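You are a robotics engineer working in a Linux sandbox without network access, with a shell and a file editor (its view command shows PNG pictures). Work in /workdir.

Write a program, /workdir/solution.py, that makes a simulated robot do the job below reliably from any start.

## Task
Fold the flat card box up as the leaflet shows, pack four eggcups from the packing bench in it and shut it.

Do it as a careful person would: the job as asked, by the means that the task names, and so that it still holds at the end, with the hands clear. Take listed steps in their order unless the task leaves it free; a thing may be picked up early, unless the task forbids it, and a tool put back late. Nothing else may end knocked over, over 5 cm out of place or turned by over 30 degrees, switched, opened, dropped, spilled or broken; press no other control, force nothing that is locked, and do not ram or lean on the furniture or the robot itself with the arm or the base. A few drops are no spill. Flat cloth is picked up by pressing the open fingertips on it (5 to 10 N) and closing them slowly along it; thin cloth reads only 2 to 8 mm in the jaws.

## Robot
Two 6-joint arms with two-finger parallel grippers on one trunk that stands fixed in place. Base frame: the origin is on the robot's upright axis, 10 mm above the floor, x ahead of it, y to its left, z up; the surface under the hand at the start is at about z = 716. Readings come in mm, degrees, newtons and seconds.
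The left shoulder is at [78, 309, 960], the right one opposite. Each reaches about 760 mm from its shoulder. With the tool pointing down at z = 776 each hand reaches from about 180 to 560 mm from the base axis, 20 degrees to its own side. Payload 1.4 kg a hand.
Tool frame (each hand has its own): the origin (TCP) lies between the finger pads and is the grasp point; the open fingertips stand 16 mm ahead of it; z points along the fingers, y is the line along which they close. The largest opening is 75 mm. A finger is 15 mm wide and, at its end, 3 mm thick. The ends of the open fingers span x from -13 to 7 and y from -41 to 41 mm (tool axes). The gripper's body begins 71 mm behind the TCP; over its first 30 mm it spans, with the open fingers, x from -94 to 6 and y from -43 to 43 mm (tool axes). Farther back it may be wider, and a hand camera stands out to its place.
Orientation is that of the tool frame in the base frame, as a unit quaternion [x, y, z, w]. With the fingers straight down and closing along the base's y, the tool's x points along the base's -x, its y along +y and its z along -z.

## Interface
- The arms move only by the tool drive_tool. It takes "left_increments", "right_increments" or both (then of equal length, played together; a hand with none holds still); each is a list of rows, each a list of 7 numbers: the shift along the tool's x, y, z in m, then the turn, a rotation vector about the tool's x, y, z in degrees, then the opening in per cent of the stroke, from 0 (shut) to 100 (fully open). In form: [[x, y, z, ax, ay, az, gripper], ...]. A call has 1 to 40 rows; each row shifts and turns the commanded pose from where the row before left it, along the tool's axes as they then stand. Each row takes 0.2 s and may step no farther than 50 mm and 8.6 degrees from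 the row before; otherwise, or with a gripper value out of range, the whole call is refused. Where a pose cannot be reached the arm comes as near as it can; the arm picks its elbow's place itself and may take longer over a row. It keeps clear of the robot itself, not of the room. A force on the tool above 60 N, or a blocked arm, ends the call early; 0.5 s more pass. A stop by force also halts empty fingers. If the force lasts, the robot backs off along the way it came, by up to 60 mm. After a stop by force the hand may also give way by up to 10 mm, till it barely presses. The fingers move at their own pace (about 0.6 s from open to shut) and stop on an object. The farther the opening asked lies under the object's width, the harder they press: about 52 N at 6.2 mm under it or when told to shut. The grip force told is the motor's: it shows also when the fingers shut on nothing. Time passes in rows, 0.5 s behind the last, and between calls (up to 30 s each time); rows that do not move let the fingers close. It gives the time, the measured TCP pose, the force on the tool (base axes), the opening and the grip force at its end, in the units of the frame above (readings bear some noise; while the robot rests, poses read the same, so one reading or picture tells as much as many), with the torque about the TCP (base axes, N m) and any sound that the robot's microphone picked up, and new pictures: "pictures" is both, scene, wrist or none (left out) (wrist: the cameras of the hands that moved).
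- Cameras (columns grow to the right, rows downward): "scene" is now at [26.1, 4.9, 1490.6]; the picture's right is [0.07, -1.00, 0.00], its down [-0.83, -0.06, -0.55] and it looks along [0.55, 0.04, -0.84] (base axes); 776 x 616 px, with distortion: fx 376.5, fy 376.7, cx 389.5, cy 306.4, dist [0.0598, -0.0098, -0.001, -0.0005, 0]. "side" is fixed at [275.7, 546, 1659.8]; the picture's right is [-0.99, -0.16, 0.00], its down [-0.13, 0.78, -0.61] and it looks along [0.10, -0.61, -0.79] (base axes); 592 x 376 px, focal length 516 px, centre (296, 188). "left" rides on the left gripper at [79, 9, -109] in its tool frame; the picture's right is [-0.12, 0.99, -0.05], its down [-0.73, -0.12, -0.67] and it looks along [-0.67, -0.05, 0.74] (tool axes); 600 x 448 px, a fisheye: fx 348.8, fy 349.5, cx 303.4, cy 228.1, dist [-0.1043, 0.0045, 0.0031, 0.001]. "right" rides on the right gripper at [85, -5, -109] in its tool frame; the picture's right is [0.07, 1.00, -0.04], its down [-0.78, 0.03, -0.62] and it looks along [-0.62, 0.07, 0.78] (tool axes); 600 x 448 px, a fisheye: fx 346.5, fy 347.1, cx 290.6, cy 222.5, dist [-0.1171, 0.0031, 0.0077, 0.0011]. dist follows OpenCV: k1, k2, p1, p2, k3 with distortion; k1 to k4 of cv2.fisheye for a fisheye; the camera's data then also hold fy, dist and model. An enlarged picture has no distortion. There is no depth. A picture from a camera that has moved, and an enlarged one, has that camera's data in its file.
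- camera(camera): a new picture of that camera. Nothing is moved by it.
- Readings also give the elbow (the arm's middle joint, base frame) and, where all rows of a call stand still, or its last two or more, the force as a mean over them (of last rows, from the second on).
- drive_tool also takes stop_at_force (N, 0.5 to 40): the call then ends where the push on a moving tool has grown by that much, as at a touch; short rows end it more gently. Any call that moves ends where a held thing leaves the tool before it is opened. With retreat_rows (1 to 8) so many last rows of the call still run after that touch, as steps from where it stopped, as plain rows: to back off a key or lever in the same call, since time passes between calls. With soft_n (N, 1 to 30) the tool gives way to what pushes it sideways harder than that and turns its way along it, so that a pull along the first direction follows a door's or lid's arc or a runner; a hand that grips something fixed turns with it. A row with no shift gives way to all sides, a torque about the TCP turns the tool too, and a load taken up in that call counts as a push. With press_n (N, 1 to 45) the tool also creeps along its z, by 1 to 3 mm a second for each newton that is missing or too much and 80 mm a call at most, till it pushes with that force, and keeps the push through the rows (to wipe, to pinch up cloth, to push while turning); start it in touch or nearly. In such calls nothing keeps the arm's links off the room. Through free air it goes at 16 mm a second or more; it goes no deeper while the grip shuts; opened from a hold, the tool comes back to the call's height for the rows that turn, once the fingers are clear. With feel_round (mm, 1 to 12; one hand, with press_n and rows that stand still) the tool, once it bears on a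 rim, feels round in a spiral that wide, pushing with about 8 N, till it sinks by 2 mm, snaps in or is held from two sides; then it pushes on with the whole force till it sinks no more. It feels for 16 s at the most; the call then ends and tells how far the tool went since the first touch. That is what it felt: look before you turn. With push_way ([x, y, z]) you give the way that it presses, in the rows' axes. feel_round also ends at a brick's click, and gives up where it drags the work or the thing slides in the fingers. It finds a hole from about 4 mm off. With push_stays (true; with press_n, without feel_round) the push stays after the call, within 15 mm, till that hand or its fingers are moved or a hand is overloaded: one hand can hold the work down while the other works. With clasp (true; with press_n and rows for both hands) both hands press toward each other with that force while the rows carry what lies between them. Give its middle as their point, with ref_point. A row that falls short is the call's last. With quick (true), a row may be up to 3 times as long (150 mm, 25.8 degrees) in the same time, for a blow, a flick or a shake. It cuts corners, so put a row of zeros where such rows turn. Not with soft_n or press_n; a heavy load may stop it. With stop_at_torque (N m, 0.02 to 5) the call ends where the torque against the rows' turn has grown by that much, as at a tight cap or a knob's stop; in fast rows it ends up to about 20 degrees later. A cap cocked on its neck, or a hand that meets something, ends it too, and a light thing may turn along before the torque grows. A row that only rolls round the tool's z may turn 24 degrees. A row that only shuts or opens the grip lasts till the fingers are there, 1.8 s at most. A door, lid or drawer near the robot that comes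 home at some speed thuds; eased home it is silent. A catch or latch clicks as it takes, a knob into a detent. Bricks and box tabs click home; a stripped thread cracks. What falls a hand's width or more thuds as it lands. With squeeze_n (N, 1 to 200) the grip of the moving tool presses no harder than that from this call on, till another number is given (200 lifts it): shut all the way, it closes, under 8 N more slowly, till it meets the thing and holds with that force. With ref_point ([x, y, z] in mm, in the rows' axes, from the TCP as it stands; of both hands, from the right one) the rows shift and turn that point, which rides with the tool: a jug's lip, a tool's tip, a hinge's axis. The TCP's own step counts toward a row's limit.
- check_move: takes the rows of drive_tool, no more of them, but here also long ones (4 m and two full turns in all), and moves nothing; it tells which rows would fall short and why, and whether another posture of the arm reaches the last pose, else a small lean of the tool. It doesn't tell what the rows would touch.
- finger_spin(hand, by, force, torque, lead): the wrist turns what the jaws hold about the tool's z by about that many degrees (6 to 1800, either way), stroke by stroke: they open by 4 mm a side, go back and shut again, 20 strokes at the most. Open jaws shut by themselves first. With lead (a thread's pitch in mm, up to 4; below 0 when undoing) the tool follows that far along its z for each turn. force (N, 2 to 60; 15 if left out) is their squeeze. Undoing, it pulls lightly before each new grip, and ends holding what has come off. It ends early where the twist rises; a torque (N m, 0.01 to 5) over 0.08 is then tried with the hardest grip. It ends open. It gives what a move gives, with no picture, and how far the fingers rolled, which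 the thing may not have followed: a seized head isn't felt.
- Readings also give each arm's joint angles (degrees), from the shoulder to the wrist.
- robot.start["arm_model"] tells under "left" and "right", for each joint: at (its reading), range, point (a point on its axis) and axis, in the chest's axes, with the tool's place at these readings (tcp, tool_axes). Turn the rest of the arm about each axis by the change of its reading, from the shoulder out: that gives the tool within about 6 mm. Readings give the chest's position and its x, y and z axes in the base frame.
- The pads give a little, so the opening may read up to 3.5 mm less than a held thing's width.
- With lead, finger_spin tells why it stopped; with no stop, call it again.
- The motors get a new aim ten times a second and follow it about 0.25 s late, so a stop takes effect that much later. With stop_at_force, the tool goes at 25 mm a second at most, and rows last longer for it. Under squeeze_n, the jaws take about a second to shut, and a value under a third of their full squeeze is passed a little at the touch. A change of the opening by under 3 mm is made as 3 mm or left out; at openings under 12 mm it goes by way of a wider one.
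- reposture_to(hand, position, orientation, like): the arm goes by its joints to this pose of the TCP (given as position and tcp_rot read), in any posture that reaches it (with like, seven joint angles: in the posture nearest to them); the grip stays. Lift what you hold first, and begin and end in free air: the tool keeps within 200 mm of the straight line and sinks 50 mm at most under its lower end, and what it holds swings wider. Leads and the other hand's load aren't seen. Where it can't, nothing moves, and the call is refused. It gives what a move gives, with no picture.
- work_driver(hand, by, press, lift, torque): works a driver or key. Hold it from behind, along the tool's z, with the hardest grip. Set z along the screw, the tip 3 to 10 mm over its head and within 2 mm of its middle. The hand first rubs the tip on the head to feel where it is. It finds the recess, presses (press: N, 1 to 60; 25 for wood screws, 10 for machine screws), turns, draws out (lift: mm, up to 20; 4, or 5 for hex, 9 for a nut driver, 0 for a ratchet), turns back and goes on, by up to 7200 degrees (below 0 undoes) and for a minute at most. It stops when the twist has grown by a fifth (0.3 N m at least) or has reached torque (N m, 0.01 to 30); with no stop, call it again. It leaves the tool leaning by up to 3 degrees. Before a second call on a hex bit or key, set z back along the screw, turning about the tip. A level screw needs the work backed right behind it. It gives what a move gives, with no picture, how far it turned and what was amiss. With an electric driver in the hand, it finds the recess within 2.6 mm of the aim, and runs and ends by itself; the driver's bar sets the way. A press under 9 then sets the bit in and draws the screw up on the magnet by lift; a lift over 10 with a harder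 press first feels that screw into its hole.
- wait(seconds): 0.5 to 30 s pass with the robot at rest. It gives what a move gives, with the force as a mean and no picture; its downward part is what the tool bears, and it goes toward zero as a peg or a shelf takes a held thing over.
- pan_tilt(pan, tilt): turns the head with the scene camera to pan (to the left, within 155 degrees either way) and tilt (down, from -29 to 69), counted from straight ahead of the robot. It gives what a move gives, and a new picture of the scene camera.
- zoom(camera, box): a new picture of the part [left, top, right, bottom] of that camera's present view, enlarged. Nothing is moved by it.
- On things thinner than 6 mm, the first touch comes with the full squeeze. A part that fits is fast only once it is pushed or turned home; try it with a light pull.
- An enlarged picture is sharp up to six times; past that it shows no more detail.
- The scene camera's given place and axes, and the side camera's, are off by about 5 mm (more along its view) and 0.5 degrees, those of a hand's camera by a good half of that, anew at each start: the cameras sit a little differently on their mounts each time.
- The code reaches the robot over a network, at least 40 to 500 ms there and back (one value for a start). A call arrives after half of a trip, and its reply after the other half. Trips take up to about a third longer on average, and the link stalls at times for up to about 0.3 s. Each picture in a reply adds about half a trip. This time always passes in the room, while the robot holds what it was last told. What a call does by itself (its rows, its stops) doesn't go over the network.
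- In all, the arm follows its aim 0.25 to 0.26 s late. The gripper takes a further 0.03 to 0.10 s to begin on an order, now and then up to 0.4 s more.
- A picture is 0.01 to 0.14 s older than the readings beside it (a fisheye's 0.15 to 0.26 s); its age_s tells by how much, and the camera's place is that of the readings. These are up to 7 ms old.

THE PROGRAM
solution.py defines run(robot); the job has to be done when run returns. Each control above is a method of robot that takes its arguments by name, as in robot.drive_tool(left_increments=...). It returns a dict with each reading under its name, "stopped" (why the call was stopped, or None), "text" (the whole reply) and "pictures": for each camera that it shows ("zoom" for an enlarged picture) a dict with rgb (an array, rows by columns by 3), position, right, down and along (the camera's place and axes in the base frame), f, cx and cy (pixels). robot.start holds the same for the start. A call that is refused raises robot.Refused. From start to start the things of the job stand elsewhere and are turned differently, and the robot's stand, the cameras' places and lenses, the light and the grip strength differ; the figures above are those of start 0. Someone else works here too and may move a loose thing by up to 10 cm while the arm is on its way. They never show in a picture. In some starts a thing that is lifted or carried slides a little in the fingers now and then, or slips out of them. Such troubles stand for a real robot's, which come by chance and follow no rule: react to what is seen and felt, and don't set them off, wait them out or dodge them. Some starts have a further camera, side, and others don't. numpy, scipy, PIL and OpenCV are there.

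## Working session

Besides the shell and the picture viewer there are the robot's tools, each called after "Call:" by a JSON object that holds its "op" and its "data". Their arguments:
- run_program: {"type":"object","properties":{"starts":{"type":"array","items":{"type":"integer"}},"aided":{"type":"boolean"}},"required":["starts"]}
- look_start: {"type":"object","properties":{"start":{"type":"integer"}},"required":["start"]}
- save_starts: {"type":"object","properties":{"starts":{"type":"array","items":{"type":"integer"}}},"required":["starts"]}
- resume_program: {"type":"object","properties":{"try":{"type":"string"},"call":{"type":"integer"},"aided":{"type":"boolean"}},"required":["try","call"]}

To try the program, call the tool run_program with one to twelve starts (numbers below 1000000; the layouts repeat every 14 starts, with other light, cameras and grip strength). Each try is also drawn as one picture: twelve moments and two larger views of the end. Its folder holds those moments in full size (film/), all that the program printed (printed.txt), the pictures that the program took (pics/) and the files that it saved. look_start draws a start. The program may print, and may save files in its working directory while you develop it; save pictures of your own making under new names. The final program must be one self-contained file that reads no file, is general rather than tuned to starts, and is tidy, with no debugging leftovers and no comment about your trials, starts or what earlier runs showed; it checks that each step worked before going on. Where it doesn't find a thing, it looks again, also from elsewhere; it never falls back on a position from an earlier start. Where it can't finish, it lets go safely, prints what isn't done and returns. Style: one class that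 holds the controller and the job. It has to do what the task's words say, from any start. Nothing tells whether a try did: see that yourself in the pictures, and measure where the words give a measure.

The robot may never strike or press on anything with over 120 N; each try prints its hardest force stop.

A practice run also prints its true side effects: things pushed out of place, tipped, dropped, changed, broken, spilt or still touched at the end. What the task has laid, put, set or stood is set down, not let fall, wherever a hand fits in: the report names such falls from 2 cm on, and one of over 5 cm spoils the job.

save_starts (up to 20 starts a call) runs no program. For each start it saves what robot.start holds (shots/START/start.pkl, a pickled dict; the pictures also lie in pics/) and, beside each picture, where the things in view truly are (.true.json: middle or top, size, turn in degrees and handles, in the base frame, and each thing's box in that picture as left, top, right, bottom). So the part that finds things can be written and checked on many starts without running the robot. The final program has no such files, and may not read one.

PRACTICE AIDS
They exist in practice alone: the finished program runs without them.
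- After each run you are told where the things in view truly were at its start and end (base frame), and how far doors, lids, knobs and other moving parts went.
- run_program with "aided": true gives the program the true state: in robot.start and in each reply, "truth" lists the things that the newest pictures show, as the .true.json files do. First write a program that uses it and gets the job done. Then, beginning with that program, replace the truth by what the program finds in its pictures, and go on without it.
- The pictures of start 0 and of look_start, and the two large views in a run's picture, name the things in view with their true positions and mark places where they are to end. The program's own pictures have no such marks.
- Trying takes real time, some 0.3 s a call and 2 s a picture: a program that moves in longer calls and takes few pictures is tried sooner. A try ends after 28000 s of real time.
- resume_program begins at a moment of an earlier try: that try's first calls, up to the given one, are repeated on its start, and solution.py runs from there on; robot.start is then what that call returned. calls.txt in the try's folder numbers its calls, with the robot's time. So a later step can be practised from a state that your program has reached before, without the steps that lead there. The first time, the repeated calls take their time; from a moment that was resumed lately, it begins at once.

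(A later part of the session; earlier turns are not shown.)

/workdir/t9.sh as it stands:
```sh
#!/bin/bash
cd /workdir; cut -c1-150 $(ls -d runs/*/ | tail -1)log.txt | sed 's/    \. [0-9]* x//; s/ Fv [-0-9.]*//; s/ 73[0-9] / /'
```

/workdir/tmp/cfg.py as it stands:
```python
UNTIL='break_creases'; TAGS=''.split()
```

Call:
{"op": "resume_program", "data": {"try": "092_start161", "call": 242, "aided": true}}

```text
start 161: the program ran to its end; ended at 776 s after 79 calls; force stops 0; side effects: none; picture: runs/100_start161/film.png
truly, at the start (base frame, mm): flat card box middle [410.0, -264.0, 732.0], turned -178.0 degrees; eggcup middle [476.0, -15.0, 748.0], turned 152.0 degrees; flat card box inside top [410.0, -265.0, 733.0], turned -178.0 degrees; eggcup middle [283.0, -34.0, 748.0], turned 6.0 degrees; eggcup middle [377.0, 135.0, 748.0], turned 31.0 degrees; eggcup middle [589.0, 118.0, 748.0], turned -136.0 degrees; flat card box right front ear middle [299.0, -156.0, 732.0], turned to -0.0 degrees (shut 90.0, open 0.0); flat card box front wall middle [405.0, -151.0, 732.0], turned to -0.0 degrees (shut 90.0, open 0.0); flat card box right side middle [303.0, -268.0, 732.0], turned to -0.0 degrees (shut 90.0, open 0.0); flat card box wall top middle [404.0, -122.0, 732.0], turned to -0.0 degrees (shut 90.0, open 0.0); flat card box inner wall middle [403.0, -94.0, 732.0], turned to -0.0 degrees (shut 90.0, open 0.0); flat card box left front ear middle [512.0, -147.0, 732.0], turned to -0.0 degrees (shut 90.0, open 0.0); flat card box left side middle [517.0, -259.0, 732.0], turned to -0.0 degrees (shut 90.0, open 0.0); flat card box right back ear middle [308.0, -380.0, 732.0], turned to 0.0 degrees (shut 90.0, open 0.0); flat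 card box back wall middle [415.0, -376.0, 732.0], turned to -0.0 degrees (shut 90.0, open 0.0); flat card box left back ear middle [522.0, -371.0, 732.0], turned to 0.0 degrees (shut 90.0, open 0.0)
truly, at the end (base frame, mm): flat card box middle [381.0, -23.0, 732.0], turned 180.0 degrees; eggcup middle [594.0, 298.0, 748.0], turned -178.0 degrees; flat card box inside top [381.0, -24.0, 733.0], turned 180.0 degrees; eggcup middle [596.0, 220.0, 748.0], turned 45.0 degrees; eggcup middle [663.0, 269.0, 748.0], turned 65.0 degrees; eggcup middle [589.0, 118.0, 748.0], turned -136.0 degrees; flat card box right lid wing middle [284.0, -245.0, 733.0], turned to 3.3 degrees (shut 90.0, open 0.0); flat card box right back ear middle [274.0, -134.0, 733.0], turned to 0.7 degrees (shut 90.0, open 0.0); flat card box lid middle [380.0, -242.0, 732.0], turned to 0.0 degrees (shut 90.0, open 0.0); flat card box back wall middle [381.0, -135.0, 732.0], turned to -0.1 degrees (shut 90.0, open 0.0); flat card box lid flap middle [380.0, -343.0, 739.0], turned to 20.5 degrees (shut 90.0, open 0.0); flat card box left lid wing middle [477.0, -246.0, 732.0], turned to 1.4 degrees (shut 90.0, open 0.0); flat card box right side middle [274.0, -22.0, 733.0], turned to 3.0 degrees (shut 90.0, open 0.0); flat card box left back ear middle [467.0, -135.0, 757.0], turned to 0.0 degrees (shut 90.0, open 0.0); flat card box left side middle [467.0, -23.0, 757.0], turned to 78.6 degrees (shut 90.0, open 0.0); paperweight middle [295.0, 743.0, 777.0], turned 3.0 degrees
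truly, parts that move: flat card box right front ear turns from 90 (shut) to 0 (open) degrees: -0 at the start, -0 to 0.5 on the way, 0.5 at the end; flat card box front wall turns from 90 (shut) to 0 (open) degrees: -0 at the start, -0 to 0.6 on the way, 0.4 at the end; flat card box right side turns from 90 (shut) to 0 (open) degrees: -0 at the start, -0 to 17 on the way, 3 at the end; flat card box wall top turns from 90 (shut) to 0 (open) degrees: -0 at the start, -0 to -0 on the way, -0 at the end; flat card box inner wall turns from 90 (shut) to 0 (open) degrees: -0 at the start, -0.2 to -0 on the way, -0.2 at the end; flat card box left front ear turns from 90 (shut) to 0 (open) degrees: -0 at the start, -0.1 to -0 on the way, -0.1 at the end; flat card box left side turns from 90 (shut) to 0 (open) degrees: -0 at the start, -0 to 79 on the way, 78.6 at the end; flat card box right back ear turns from 90 (shut) to 0 (open) degrees: 0 at the start, 0 to 0.7 on the way, 0.7 at the end
```

```bash
cd /workdir && ./t9.sh | sed 's/    \. [0-9]*//; s/ v .* g / g /; s/T\[.*\]//'
```

```text
TRIAL flap
 pinched u 42.4 g 52.5 11  flap=0.1
 a 7 u 42.1 g 51.2 12  flap=6.8
 pinched u 42.5 g 51.5 10  flap=1.5
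 a 17 u 41.3 g 48.8 10  flap=16.0
 pinched u 42.2 g 51.8 13  flap=3.5
 a 29 u 40.2 g 40.3 11  flap=25.3
 pinched u 42.3 g 50.2 11  flap=7.9
 a 50 u 34.2 g 38.9 11  flap=47.4
TRIAL near side
 pinched u 55.0 g 62.7 12  NS=0.1
 a 7 u 54.5 g 62.4 11  NS=6.4
 pinched u 55.4 g 62.7 13  NS=1.4
 a 17 u 53.3 g 61.4 11  NS=17.0
 pinched u 55.6 g 63.0 10  NS=4.2
 a 29 u 4.2 g 9.2 0  NS=3.0
TRIAL near wing
 pinched u 46.2 g 50.5 14  NW=0.4
 a 7 u 46.4 g 50.2 12  NW=7.0
 pinched u 46.2 g 50.8 12  NW=1.5
 a 17 u 43.9 g 49.2 12  NW=16.2
   >> 320 right hand out of reach, approached as far as the arm can: row 15 (row 15: the arm would meet the robot's body; short by 3.0 mm and 1.0 degr
Traceback (most recent call last):
  File "solution.py", line 899, in prise
    self.move({hand: [jaws(option, -1, 12, press, 0) for press in (0, 2, 4, 5, 7)]
    ~~~~~~~~~^^^^^^^^^^^^^^^^^^^^^^^^^^^^^^^^^^^^^^^^^^^^^^^^^^^^^^^^^^^^^^^^^^^^^
  File "solution.py", line 428, in move
    self.play(tracks, **options)
    ~~~~~~~~~^^^^^^^^^^^^^^^^^^^
  File "solution.py", line 1697, in play
    BoxPacker.play(self, tracks, **o)
    ~~~~~~~~~~~~~~^^^^^^^^^^^^^^^^^^^
  File "solution.py", line 369, in play
    raise RuntimeError(f"a move was cut short: {trouble}")
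RuntimeError: a move was cut short: right hand out of reach, approached as far as the arm can
```

```bash
cd /workdir && cat mk.sh build.sh && cat e5.py && cat dev.py | head -150 && wc -l src/*
```

```text
#!/bin/bash
# mk.sh [until] [tags at which pad() takes a hand picture]; resumed runs pick their checkpoint by themselves
cd /workdir; echo "UNTIL='$1'; TAGS='$2'.split()" > tmp/cfg.py; ./build.sh "e4.py tmp/cfg.py e5.py"
#!/bin/bash
cd /workdir; cat src/[a-y]_*.py dev.py $1 > solution.py; cat src/[a-y]_*.py > core.py; python3 -c "import ast;ast.parse(open('solution.py').read())"
STEPS=('get_ready','fetch_blank','gauge_arms','break_creases','raise_sides','tuck_ears','fold_front','fold_back','fold_lid','lift_lid','pack','shut')
def checkpoint(robot):
    import glob
    def far(f):
        r=pickle.load(open(f,'rb'))['reply']
        return abs(r['t']-robot.start['t'])/5+sum(np.abs(np.subtract(r[h+'_position'],robot.start[h+'_position'])).sum() for h in HANDS)
    F=[f for f in sorted(glob.glob('/workdir/runs/*/ck_*.pkl'))[::-1] if f.split('/ck_')[1][:-4] in STEPS]; f=min(F,key=far)
    assert far(f)<40,(f,far(f),F[:3],len(F),{k:v for k,v in robot.start.items() if k=='t' or 'position' in k})
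    return f
def main(robot):
    t=time.time(); FROM=checkpoint(robot) if robot.start['t']>5 else None
    b=Dev.load(robot,FROM) if FROM else Dev(robot); S=STEPS[STEPS.index(FROM.split('/ck_')[1][:-4])+1:] if FROM else STEPS
    if FROM: log('from',FROM[14:])
    b.tags=TAGS; b.watch=('front','rim','inner') if TAGS else ()
    for s in S:
        if not b.attempt(getattr(b,s)): log('GAVE UP',s); return
        b.save(s)
        if s=='get_ready': log('   edges',[(round(bearing(n)),round(d)) for n,d in b.edges],'home',b.home)
        if s==UNTIL: break

import pickle, os, time, traceback
np.set_printoptions(precision=1, suppress=True, linewidth=200)
LOG = open('log.txt', 'a')
import builtins
def log(*a): builtins.print(*a, file=LOG, flush=True)
def print(*a): log('PRINT', *a, '@', [f.name for f in traceback.extract_tb(__import__('sys').exc_info()[2])][1:])
NAMES = {'left side': 'far side', 'right side': 'near side', 'front wall': 'front', 'wall top': 'rim', 'inner wall': 'inner', 'back wall': 'back', 'lid': 'lid', 'lid flap': 'flap',
         'left front ear': 'far front ear', 'right front ear': 'near front ear', 'left back ear': 'far back ear', 'right back ear': 'near back ear', 'left lid wing': 'far wing', 'right lid wing': 'near wing'}
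def short(n): return ''.join(w[0] for w in n.split()).upper() if ' ' in n else n
class Dev(BoxPacker):
    ncall = 0; npic = 0
    def call(self, control, **k):
        self.ncall += 1
        r = BoxPacker.call(self, control, **k)
        self.note(r)
        for line in r['text'].split('\n'):
            if not line.startswith(('stops so far', 't:', 'left_', 'right_', 'chest', 'head', 'left joints', 'right joints')) and control not in ('camera', 'zoom'): log('   >>', self.ncall, line[:300])
        return r
    def note(self, r):
        if not hasattr(self, 'T'): self.T = {}
        self.fresh = set()
        for t in r.get('truth', []):
            if t['name'].startswith('flat'):
                n = NAMES.get(t['name'][14:], t['name'][14:]); self.T[n] = t; self.fresh.add(n)
    def truth(self, *names):
        if '' not in self.T: return ''
        b = self.T['']
        return 'T[%d %d %d %d t%d] ' % (*b['centre'], b['yaw'] % 360 - 180, b['tilt']) + ' '.join('%s=%.1f%s' % (short(n), self.T[n]['now'], '' if n in self.fresh else '?') for n in (names or CREASES) if n in self.T and (names or abs(self.T[n]['now']) > 1))
    def choose(self, hand, options, ways, *a):
        o = BoxPacker.choose(self, hand, options, ways, *a); who = traceback.extract_stack()[-2].name
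        if who != 'best':
            m = self.margin(hand, ways(o), self.obstacles(), *a[1:])
            if who in ('crease_hem', 'swing_back', 'raise_front'): log('   ch', who, o)
            elif m < 0: log('   choose', who, hand, o if not isinstance(o, np.ndarray) else '', 'room %.0f' % m, ' '.join('%s%.0f' % p for p in zip(('joint', 'elbow', 'bench', 'box', 'trunk', 'arm'), self.rooms) if p[1] < 6))
        return o
    fits = ()
    def fit(self, p, *a):
        r = BoxPacker.fit(self, p, *a)
        self.fits = (*self.fits, '%s%d/%d' % (p['camera'][0], *r))
        return r
    def calibrate(self, hand, spots):
        self.fits = (); BoxPacker.calibrate(self, hand, spots); log(self.ncall, 'cal', *self.fits, self.state[BOX], self.truth('lid'))
    def measure(self, cameras, folds):
        self.fits = (); n = self.ncall; pickle.dump(([p['n'] for p in cameras], folds, self.dump()), open('m%03d.pkl' % n, 'wb'))
        self.fresh = set().union(*[p['fresh'] for p in cameras])
        r = BoxPacker.measure(self, cameras, folds)
        d = (self.state[BOX[[0, 1, 3]]] - truebox(self)) if self.fresh and '' in self.T else ''
        pickle.dump((self.T, self.fresh), open('t%03d.pkl' % n, 'wb'))
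        log(n, 'LOOK', *self.fits[-len(cameras):], self.state[BOX[[0, 1, 3]]], 'err', d, *['%s=%.0f(%s)' % (short(k), self.state[FOLD[k]], '%.0f' % self.T[k]['now'] if k in self.fresh else '') for k in CREASES if k in folds or (k in self.fresh and abs(self.T[k]['now'] - self.state[FOLD[k]]) > 6)], '' if r else 'LOST')
        return r
    def carry(self, cup, place):
        r = BoxPacker.carry(self, cup, place); log(self.ncall, 'carry', cup[:2], place[:2], r); return r
    def drag(self, place):
        log(self.ncall, 'drag', np.array(place)); BoxPacker.drag(self, place)
    def gauge_mount(self, hand):
        BoxPacker.gauge_mount(self, hand); log('   mount', hand, self.state[MOUNT[hand]])
    def tell(self, tag, hand, *names):
        log(self.ncall, tag, hand[0], self.local(self.tip(hand)[0]), 'F', turn(-self.state[BOX[3]] * EZ) @ self.felt(hand), self.truth(*names))
    watch = (); tags = ()
    def pad(self, tag, hand, crease, out, side=1):
        if self.watch and tag.split()[0] in self.tags: self.shoot(hand, None if tag == 'L' else (160, 90, 440, 300))
        q = self.joints(hand); L = self.levers(hand, q); Wr = np.linalg.solve(L / STIFFNESS[:, None], self.strain(hand) - self.slack_slopes(hand, q) @ self.slack[hand][0])
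        p, A = self.tip(hand); o = heading(out + self.state[BOX[3]])
        p = self.local(p + A[:, 1] * np.sign(A[:, 1] @ o) * side * self.reply[hand + '_opening'] / 2 - A[:, 0] * np.clip(60 * A[2, 0], -7, 6)) - np.r_[crease, 0]; F = self.felt(hand)
        log('    .', self.ncall, tag, 'u %.1f v %.0f z %.1f Fu %.1f Fv %.1f Fz %.1f' % (p @ heading(out), p @ heading(out + 90), p[2], F @ o, F @ np.cross(EZ, o), F[2]), 'g %.1f %.0f' % (self.reply[hand + '_opening'], self.reply[hand + '_grasp_force']), self.truth(*self.watch) if self.fresh else '')
    def shoot(self, camera, box=None, head=None):
        p = BoxPacker.shoot(self, camera, box, head); p.update(n=self.ncall, fresh=self.fresh)
        cv2.imwrite('p%03d_%s.jpg' % (self.ncall, camera), p['rgb'][..., ::-1], [1, 95])
        pickle.dump((dict(p, rgb=None, red=None), self.dump()), open('p%03d.pkl' % self.ncall, 'wb'))
        return p
    def dump(self): return {k: ({a: b for a, b in v.items() if a not in ('pictures', 'rgb', 'red')} if k in ('reply', 'scene') else v) for k, v in self.__dict__.items() if k not in ('robot', 'last')}
    def save(self, tag):
        pickle.dump(self.dump(), open('ck_%s.pkl' % tag, 'wb')); log('== checkpoint', tag, 'call', self.ncall, 't', self.reply['t'], self.truth())
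    @staticmethod
    def load(robot, path):
        b = Dev.__new__(Dev); d = pickle.load(open(path, 'rb')); b.__dict__.update(d[-1] if isinstance(d, tuple) else d); b.robot = robot
        return b
    def play(self, tracks, **o):
        n = len(next(iter(tracks.values()))); g = 999; tg = 999
        for k in list(range(0, n, 3)) + [n - 1]:
            B = [self.balls(h, *(tracks[h][k][:2] if h in tracks else (self.goal[h], self.grip[h]))) for h in HANDS]
            g = min(g, self.gap(*B)); tg = min(tg, *map(self.trunk_gap, B))
        if g < 15 or tg < 12: log('   !! gap %.0f trunk %.0f' % (g, tg))
        BoxPacker.play(self, tracks, **o)
def run(robot):
    try: main(robot)
    except Exception: log(traceback.format_exc(limit=-4))
  209 src/a_base.py
  141 src/b_kin.py
  107 src/c_move.py
  287 src/d_see.py
  532 src/e_act.py
  336 src/f_job.py
 1612 total
```

```bash
cd /workdir && cat src/f_job.py
```

```text
    # ------------------------------------------------------------------ the job

    def calibrate(self, hand, spots):
        """Learns an arm's errors from pictures of the flat blank, taken over these spots in various postures."""
        side, obstacles, chance = -1 if hand == "left" else 1, self.obstacles(), np.random.default_rng(0)
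        self.retire(OTHER[hand])
        for x, y in spots:
            for _ in range(60):
                toward = side * chance.uniform(0, 130)
                axes = down(toward + chance.uniform(-80, 80), chance.uniform(10, 45), toward)
                way = self.way((x, y, SAFE), axes, STROKE)
                if self.margin(hand, [way], obstacles) > 10:
                    self.swing(hand, way)
                    self.fit(self.shoot(hand))
                    break

    def glances(self):
        """Pictures from the head, turned one way after another, with both hands out of view."""
        self.let_go()
        for head in ((0, 62), (15, 55), (-20, 55)):
            self.scene = self.shoot("scene", head=head)
            yield self.scene

    def seek_box(self):
        for picture in self.glances():
            self.find_box(picture)
            self.find_box(picture)
            if self.fit(picture)[0] and self.fit(self.overview())[0]:
                return
        raise RuntimeError("the box is not to be seen")

    def seek_cups(self):
        for picture in self.glances():
            self.cups = self.find_cups(picture)[:4]
            if len(self.cups) == 4:
                return
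        raise RuntimeError("four upright eggcups are not to be seen")

    def look(self, folds={}, *pictures):
        """Measures the box; if it is not where it was, looks again with the hands away, and then everywhere."""
        if not self.measure([self.overview(), *pictures], folds):
            self.let_go()
            folds = {"back": self.state[FOLD["back"]], **folds}
            if not self.measure([self.overview(), *pictures], folds):
                self.seek_box()
                self.measure([self.overview(), *pictures], folds)

    def get_ready(self):
        """find the things and stand the eggcups aside"""
        self.seek_box()
        self.seek_cups()
        self.gauge_mount("right")
        self.calibrate("right", [(0, -60), (60, 0), (-80, 20), (-80, -80), (0, -160), (60, -80)])
        self.calibrate("left", [(0, 180), (60, 180), (-60, 180), (-40, 100)])
        self.seek_cups()
        self.look()
        self.edges = [self.find_edge(self.scene, 0, np.array([300, 80, 0]), 0.25),
                      self.find_edge(self.scene, -90, np.array([520, 300, 0]), 0.6)]
        self.paper = self.find_paper(self.scene)
        self.home = np.array([np.clip(self.paper[np.abs(self.paper[:, 1] + 75) < 285, 0].min() - 175, 370, 398), -5, 0])
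        self.clear_cups()

    def fetch_blank(self):
        """slide the blank between the hands"""
        name = "far side" if self.spot(81, -50)[0] < 505 else "near side"
        for least in (RAISED, 46):
            self.break_crease(name, least)
        self.shift(self.home)

    def gauge_arms(self):
        """gauge the arms over the blank"""
        for hand, spots in (("right", [(0, -300), (-60, -220), (80, -220), (90, -60), (90, 60), (0, 60), (-90, 60),
                                       (-90, -60), (0, -140), (0, -300)]),
                            ("left", [(0, 160), (-90, 100), (-90, -20), (0, -160), (90, -60), (90, 60), (90, 120),
                                      (0, 60), (0, -80), (0, 160)])):
            self.retire(OTHER[hand])
            self.gauge_mount(hand)
            self.calibrate(hand, spots)
        self.forget(np.r_[np.arange(BOX[0]), BOX[2]], 0)

    def unfitness(self, places):
        """How bad places are for eggcups: in the way of box or hands, near the leaflet or an edge, or far off."""
        x, y = (places - self.home[:2]).T
        depths = [0 * x, np.minimum(np.interp(y, (40, 90), (225, 200)) - x, 365 - y)]
        for *middle, angle in np.linspace(self.state[BOX[[0, 1, 3]]], self.home, 6)[1:]:
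            x, y = ((places - middle) @ turn(angle * EZ)[:2, :2]).T
            depths.append(np.minimum(175 - np.abs(x), 240 - y))
        reach = np.linalg.norm(places - self.model["left"]["point"][0, :2], axis=1)
        return (np.max(depths, 0) + np.maximum(70 - cdist(places, self.paper).min(1), 0)
                + 5 * sum(np.maximum(offset + 50 - places @ normal[:2], 0) for normal, offset in self.edges)
                + np.maximum(reach - 625, 0) + np.abs(reach - 350) / 100)

    def clear_cups(self):
        """Stands the eggcups on a free part of the bench, as far as they are not there."""
        places = np.mgrid[280:720:6, -60:560:6].reshape(2, -1).T
        for _ in range(12):
            feet, unfitness = np.array(self.cups)[:, :2], self.unfitness(places)
            for i in np.argsort(-feet[:, 0]):
                costs = unfitness + 2 * np.maximum(78 - cdist(places, np.delete(feet, i, 0)).min(1), 0)
                if self.unfitness(feet)[i] > costs.min() + 15:
                    break
            else:
                return
            place = np.r_[places[costs.argmin()], self.state[BOX[2]]]
            if self.carry(self.cups.pop(i), place):
                self.cups.append(place)
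            else:
                self.seek_cups()
        raise RuntimeError("no room could be cleared on the bench")

    def shift(self, place, slack=1.0):
        """Slides the box to a place (x, y, turn), unless it is there."""
        for again in range(5):
            if (np.abs(self.state[BOX[[0, 1, 3]]] - place) < (slack + again / 4) * np.array([8, 12, 3])).all():
                return
            self.let_go()
            self.drag(place)
            self.retire("right")
            self.look({name: self.state[FOLD[name]] for name in ("near side", "far side") if 40 < self.state[FOLD[name]] < 75})
        raise RuntimeError("the box does not slide to its place")

    def let_go(self):
        """Sets down what is held and takes the hands away, the one that presses harder last."""
        for hand in sorted(HANDS, key=lambda hand: -self.force[hand][2]):
            way, opening = self.here(hand), self.reply[hand + "_opening"]
            if self.laden and hand == "left":
                self.move({hand: [way._replace(point=np.r_[way.point[:2], self.state[BOX[2]] + 18])]}, 6)
                self.laden = False
            if opening > way.grip + 1:
                self.move({hand: [self.here(hand)._replace(force=share * way.force) for share in (0.7, 0.4, 0)]})
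                self.move({hand: [self.here(hand)._replace(grip=min(STROKE, opening + 15))] * 3}, squeeze_n=200)
            self.retire(hand)

    def fold(self, hand, name, least, folds, act, pin=None):
        """Repeats an act, with the other hand holding at pin, until the pictures show a crease's least angle."""
        for again in range(5):
            if self.state[FOLD[name]] >= least * (1 - 0.025 * max(0, again - 1)):
                return
            if again == 4:
                raise RuntimeError(f"the {name} does not stay folded")
            try:
                if pin:
                    self.pin(OTHER[hand], *pin)
                act(again)
            except RuntimeError as trouble:
                print(f"While folding the {name}: {trouble}")
                self.let_go()
            self.look(folds, *[self.view(hand, name, folds)] if name != "back" else [])

    def view(self, hand, name, folds):
        """A hand's picture of a panel from above and, if it can be had, from outside; the hand then goes away."""
        def sight(option):
            return down(*option) @ (-0.33, 0, 0.94)

        def hover(option):
            return [self.way(target - 250 * sight(option) + down(*option) @ (-82, 0, 125), down(*option), STROKE)]

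        out = heading(FLAPS[name][0]) if name in FLAPS else np.zeros(3)
        target = self.card(name, (*np.mean(PANELS[name][3], 0), 0), **folds)[0] * (1, 1, 0) - 15 * out + 15 * EZ
        ahead = bearing(self.spot(*target) - self.model[hand]["point"][0]) - self.state[BOX[3]]
        options = product(ahead + np.arange(-100, 101, 25), (0, 12, 24, 36), (ahead - 60, ahead, ahead + 60))
        options = sorted(options, key=lambda option: np.linalg.norm(sight(option) + EZ + 0.4 * out))
        self.rise(hand, 90)
        self.swing(hand, *hover(self.choose(hand, options, hover, 6)))
        picture = self.shoot(hand)
        self.retire(hand)
        return picture

    def side_stands(self):
        """Tells whether there is a side to slide the box by."""
        return max(self.state[FOLD["near side"]], self.state[FOLD["far side"]]) > 44

    def survey(self):
        """Takes the hands away and puts the eggcups and the box back if they have been moved."""
        self.seek_cups()
        self.look()
        self.clear_cups()
        if self.side_stands():
            self.shift(self.home, 2)
        self.retire("left")

    def pin(self, hand, x, y):
        """Has one hand hold the box down, unless it does so."""
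        if self.force[hand][2] > -20 or np.linalg.norm(self.here(hand).point - self.spot(x, y)) > 20:
            self.survey()
            self.hold(hand, x, y)

    def inset(self, x, y):
        """How far a point of the box frame lies within the bench's near edge."""
        normal, offset = self.edges[0]
        return self.spot(x, y) @ normal - offset

    def break_crease(self, name, least=RAISED):
        """Raises a flat panel's edge so far that a finger can get behind it."""
        def act(again):
            ledge = self.inset(*crease + FLAPS[name][1] * heading(FLAPS[name][0])[:2])
            if -6 < ledge < 18 and self.side_stands():                   # a finger would pinch the bench's edge
                self.shift(self.state[BOX[[0, 1, 3]]] + (27 - ledge, 0, 0))
            if self.inset(*crease) > 17:
                self.let_go()
                self.prise(hand, name, crease, again)
            elif self.state[FOLD[name]] < RAISED:
                self.lift(hand, name)
            else:
                self.bend(hand, name, 108)

        x, y = PANELS[name][1]
        y = {"inner": 138, "far side": -70, "near side": -40, "far wing": -230, "near wing": -230}.get(name, y)
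        hand, crease = "left" if y > 0 else "right", (x or np.clip(55 - self.inset(0, y), 0, 40), y)
        self.fold(hand, name, least, {name: least + 13}, act)

    def break_creases(self):
        """lift the blank's edges off the bench"""
        for name in ("inner", "far side", "far wing", "flap", "near side", "near wing"):
            self.shift(self.home, 1.8)
            self.break_crease(name)

    def raise_sides(self):
        """raise the sides"""
        for side in ("far", "near"):
            name = side + " side"
            self.shift(self.home, 1.5)
            self.break_crease(name)
            self.fold("right", name, 86, {name: 90, side + " front ear": -28, side + " back ear": -28},
                      lambda again: self.bend("right", name, 150 + 3 * again, 11 + 2 * again, 10))

    def tuck_ears(self):
        """tuck the ears in"""
        for hand, end, along, pin in (("right", "back", -1, (10, 30)), ("left", "front", 1, (-8, -18))):
            self.shift(self.home, 1.8)
            for side, across in (("far", 1), ("near", -1)):
                name = f"{side} {end} ear"
                self.fold(hand, name, 72, {side + " side": 87, name: 85},
                          lambda again: self.tuck(hand, across, along), pin)

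    def fold_front(self):
        """raise the front wall and roll the inner wall into its slots"""
        def act(again):
            if self.state[FOLD["rim"]] + self.state[FOLD["inner"]] < 43:
                self.raise_front("left")
            else:
                self.crease_hem("left")

        pin, hem = (-8, -18), [FOLD[name] for name in ("front", "rim", "inner")]
        if not self.clicks:
            self.look()
            self.shift(self.home, 1.8)
            self.fold("left", "front", 35, {"front": 47, "inner": self.state[FOLD["inner"]]}, act, pin)
            self.fold("left", "inner", 38, {"front": 47, "inner": 48}, lambda again: self.crease_hem("left"), pin)
            self.pin("right", *pin)
            self.forget(hem, 6, (52, 35, 70))                            # how it stands if it springs open again
            self.roll_hem()
            self.latch_hem()
        if not self.clicks:
            raise RuntimeError("the tabs have not clicked into their slots")
        self.forget(hem + [FOLD[side + part] for side in ("far", "near") for part in (" side", " front ear")], 1, 90)

    def lift_lid(self):
        """raise the lid off the bench"""
        self.let_go()
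        self.look({"back": 9})
        self.fold("right", "back", 6, {"back": 17}, lambda again: self.swing_back(25), (0, 5))

    def fold_back(self):
        """fold the back wall"""
        if self.inset(0, 0) < 80:
            self.home[:2] = min(435, self.edges[0][1] + 100), -15
            self.shift(self.home)
        self.break_crease("flap")
        self.pin("left", 0, 5)
        self.swing_back(0)
        self.retire("right")
        self.look({"back": 7})

    def fold_lid(self):
        """fold the lid's wings and flap"""
        for name in ("far wing", "near wing", "flap"):
            self.break_crease(name)
        for name in ("far wing", "near wing"):
            self.fold("right", name, 91, {name: 95}, lambda again: self.bend("right", name, 165, 6, 0.5 + again))
        self.fold("right", "flap", 45, {"flap": 58}, lambda again: self.bend("right", "flap", 105))

    def pack(self):
        """set the four eggcups in the box"""
        for _ in range(9):
            self.seek_cups()
            self.look()
            self.cups.sort(key=lambda cup: (self.packed(cup), cup[0]))
            if self.packed(self.cups[0]):
                return
            cup = self.cups.pop(0)
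            self.carry(cup, max((self.spot(x, y, THICK) for x in (36, -36) for y in (-37, 31)),
                                key=lambda spot: min(60, *(np.linalg.norm(spot - other) for other in self.cups))))
        raise RuntimeError("not all eggcups stand in the box")

    def is_shut(self):
        """Finds how far the lid has come over or sprung back; tells whether it is shut."""
        self.let_go()
        lid = [FOLD["back"], FOLD["lid"], FOLD["flap"]]
        ajar, over = [self.state[lid], (33, 4, 60), (45, 22, 60), (50, 45, 60)], [(88, 80, 80), (88, 94, 85)]
        for _ in range(2):
            picture, state, doubt, fits = self.overview(), self.state, self.doubt, []
            in_sight = any(map(self.packed, self.find_cups(picture, self.spot(0, 0), 110)))
            for folds in ajar if in_sight else over:
                self.state, self.doubt = state.copy(), doubt.copy()
                self.forget(lid, 5, folds)
                self.forget(BOX[[0, 1, 3]], (8, 8, 3))
                found, sought = self.fit(picture)
                fits.append((found / max(sought, 1), self.state, self.doubt))
                log("   lid", folds, found, sought, self.state[[FOLD["back"], FOLD["lid"], FOLD["flap"]]])  # DEV
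            share, self.state, self.doubt = max(fits, key=lambda fit: fit[0])
            if share:
                return self.state[FOLD["back"]] + self.state[FOLD["lid"]] > 173
            self.seek_box()
        raise RuntimeError("the lid is not to be seen")

    def shut(self):
        """shut the lid"""
        if not self.is_shut():
            self.shift(self.home, 2.5)
            self.bring_lid()
            self.tuck_flap()
            if not self.is_shut():
                raise RuntimeError("the lid does not stay shut")

    def attempt(self, step):
        """Does a step of the job, starting it afresh after a trouble; tells whether it is done."""
        for _ in range(3):
            try:
                step()
                return True
            except (RuntimeError, self.robot.Refused) as trouble:
                print(f"While trying to {step.__doc__}: {trouble}")
                with suppress(RuntimeError, self.robot.Refused):
                    self.let_go()
        return False
```

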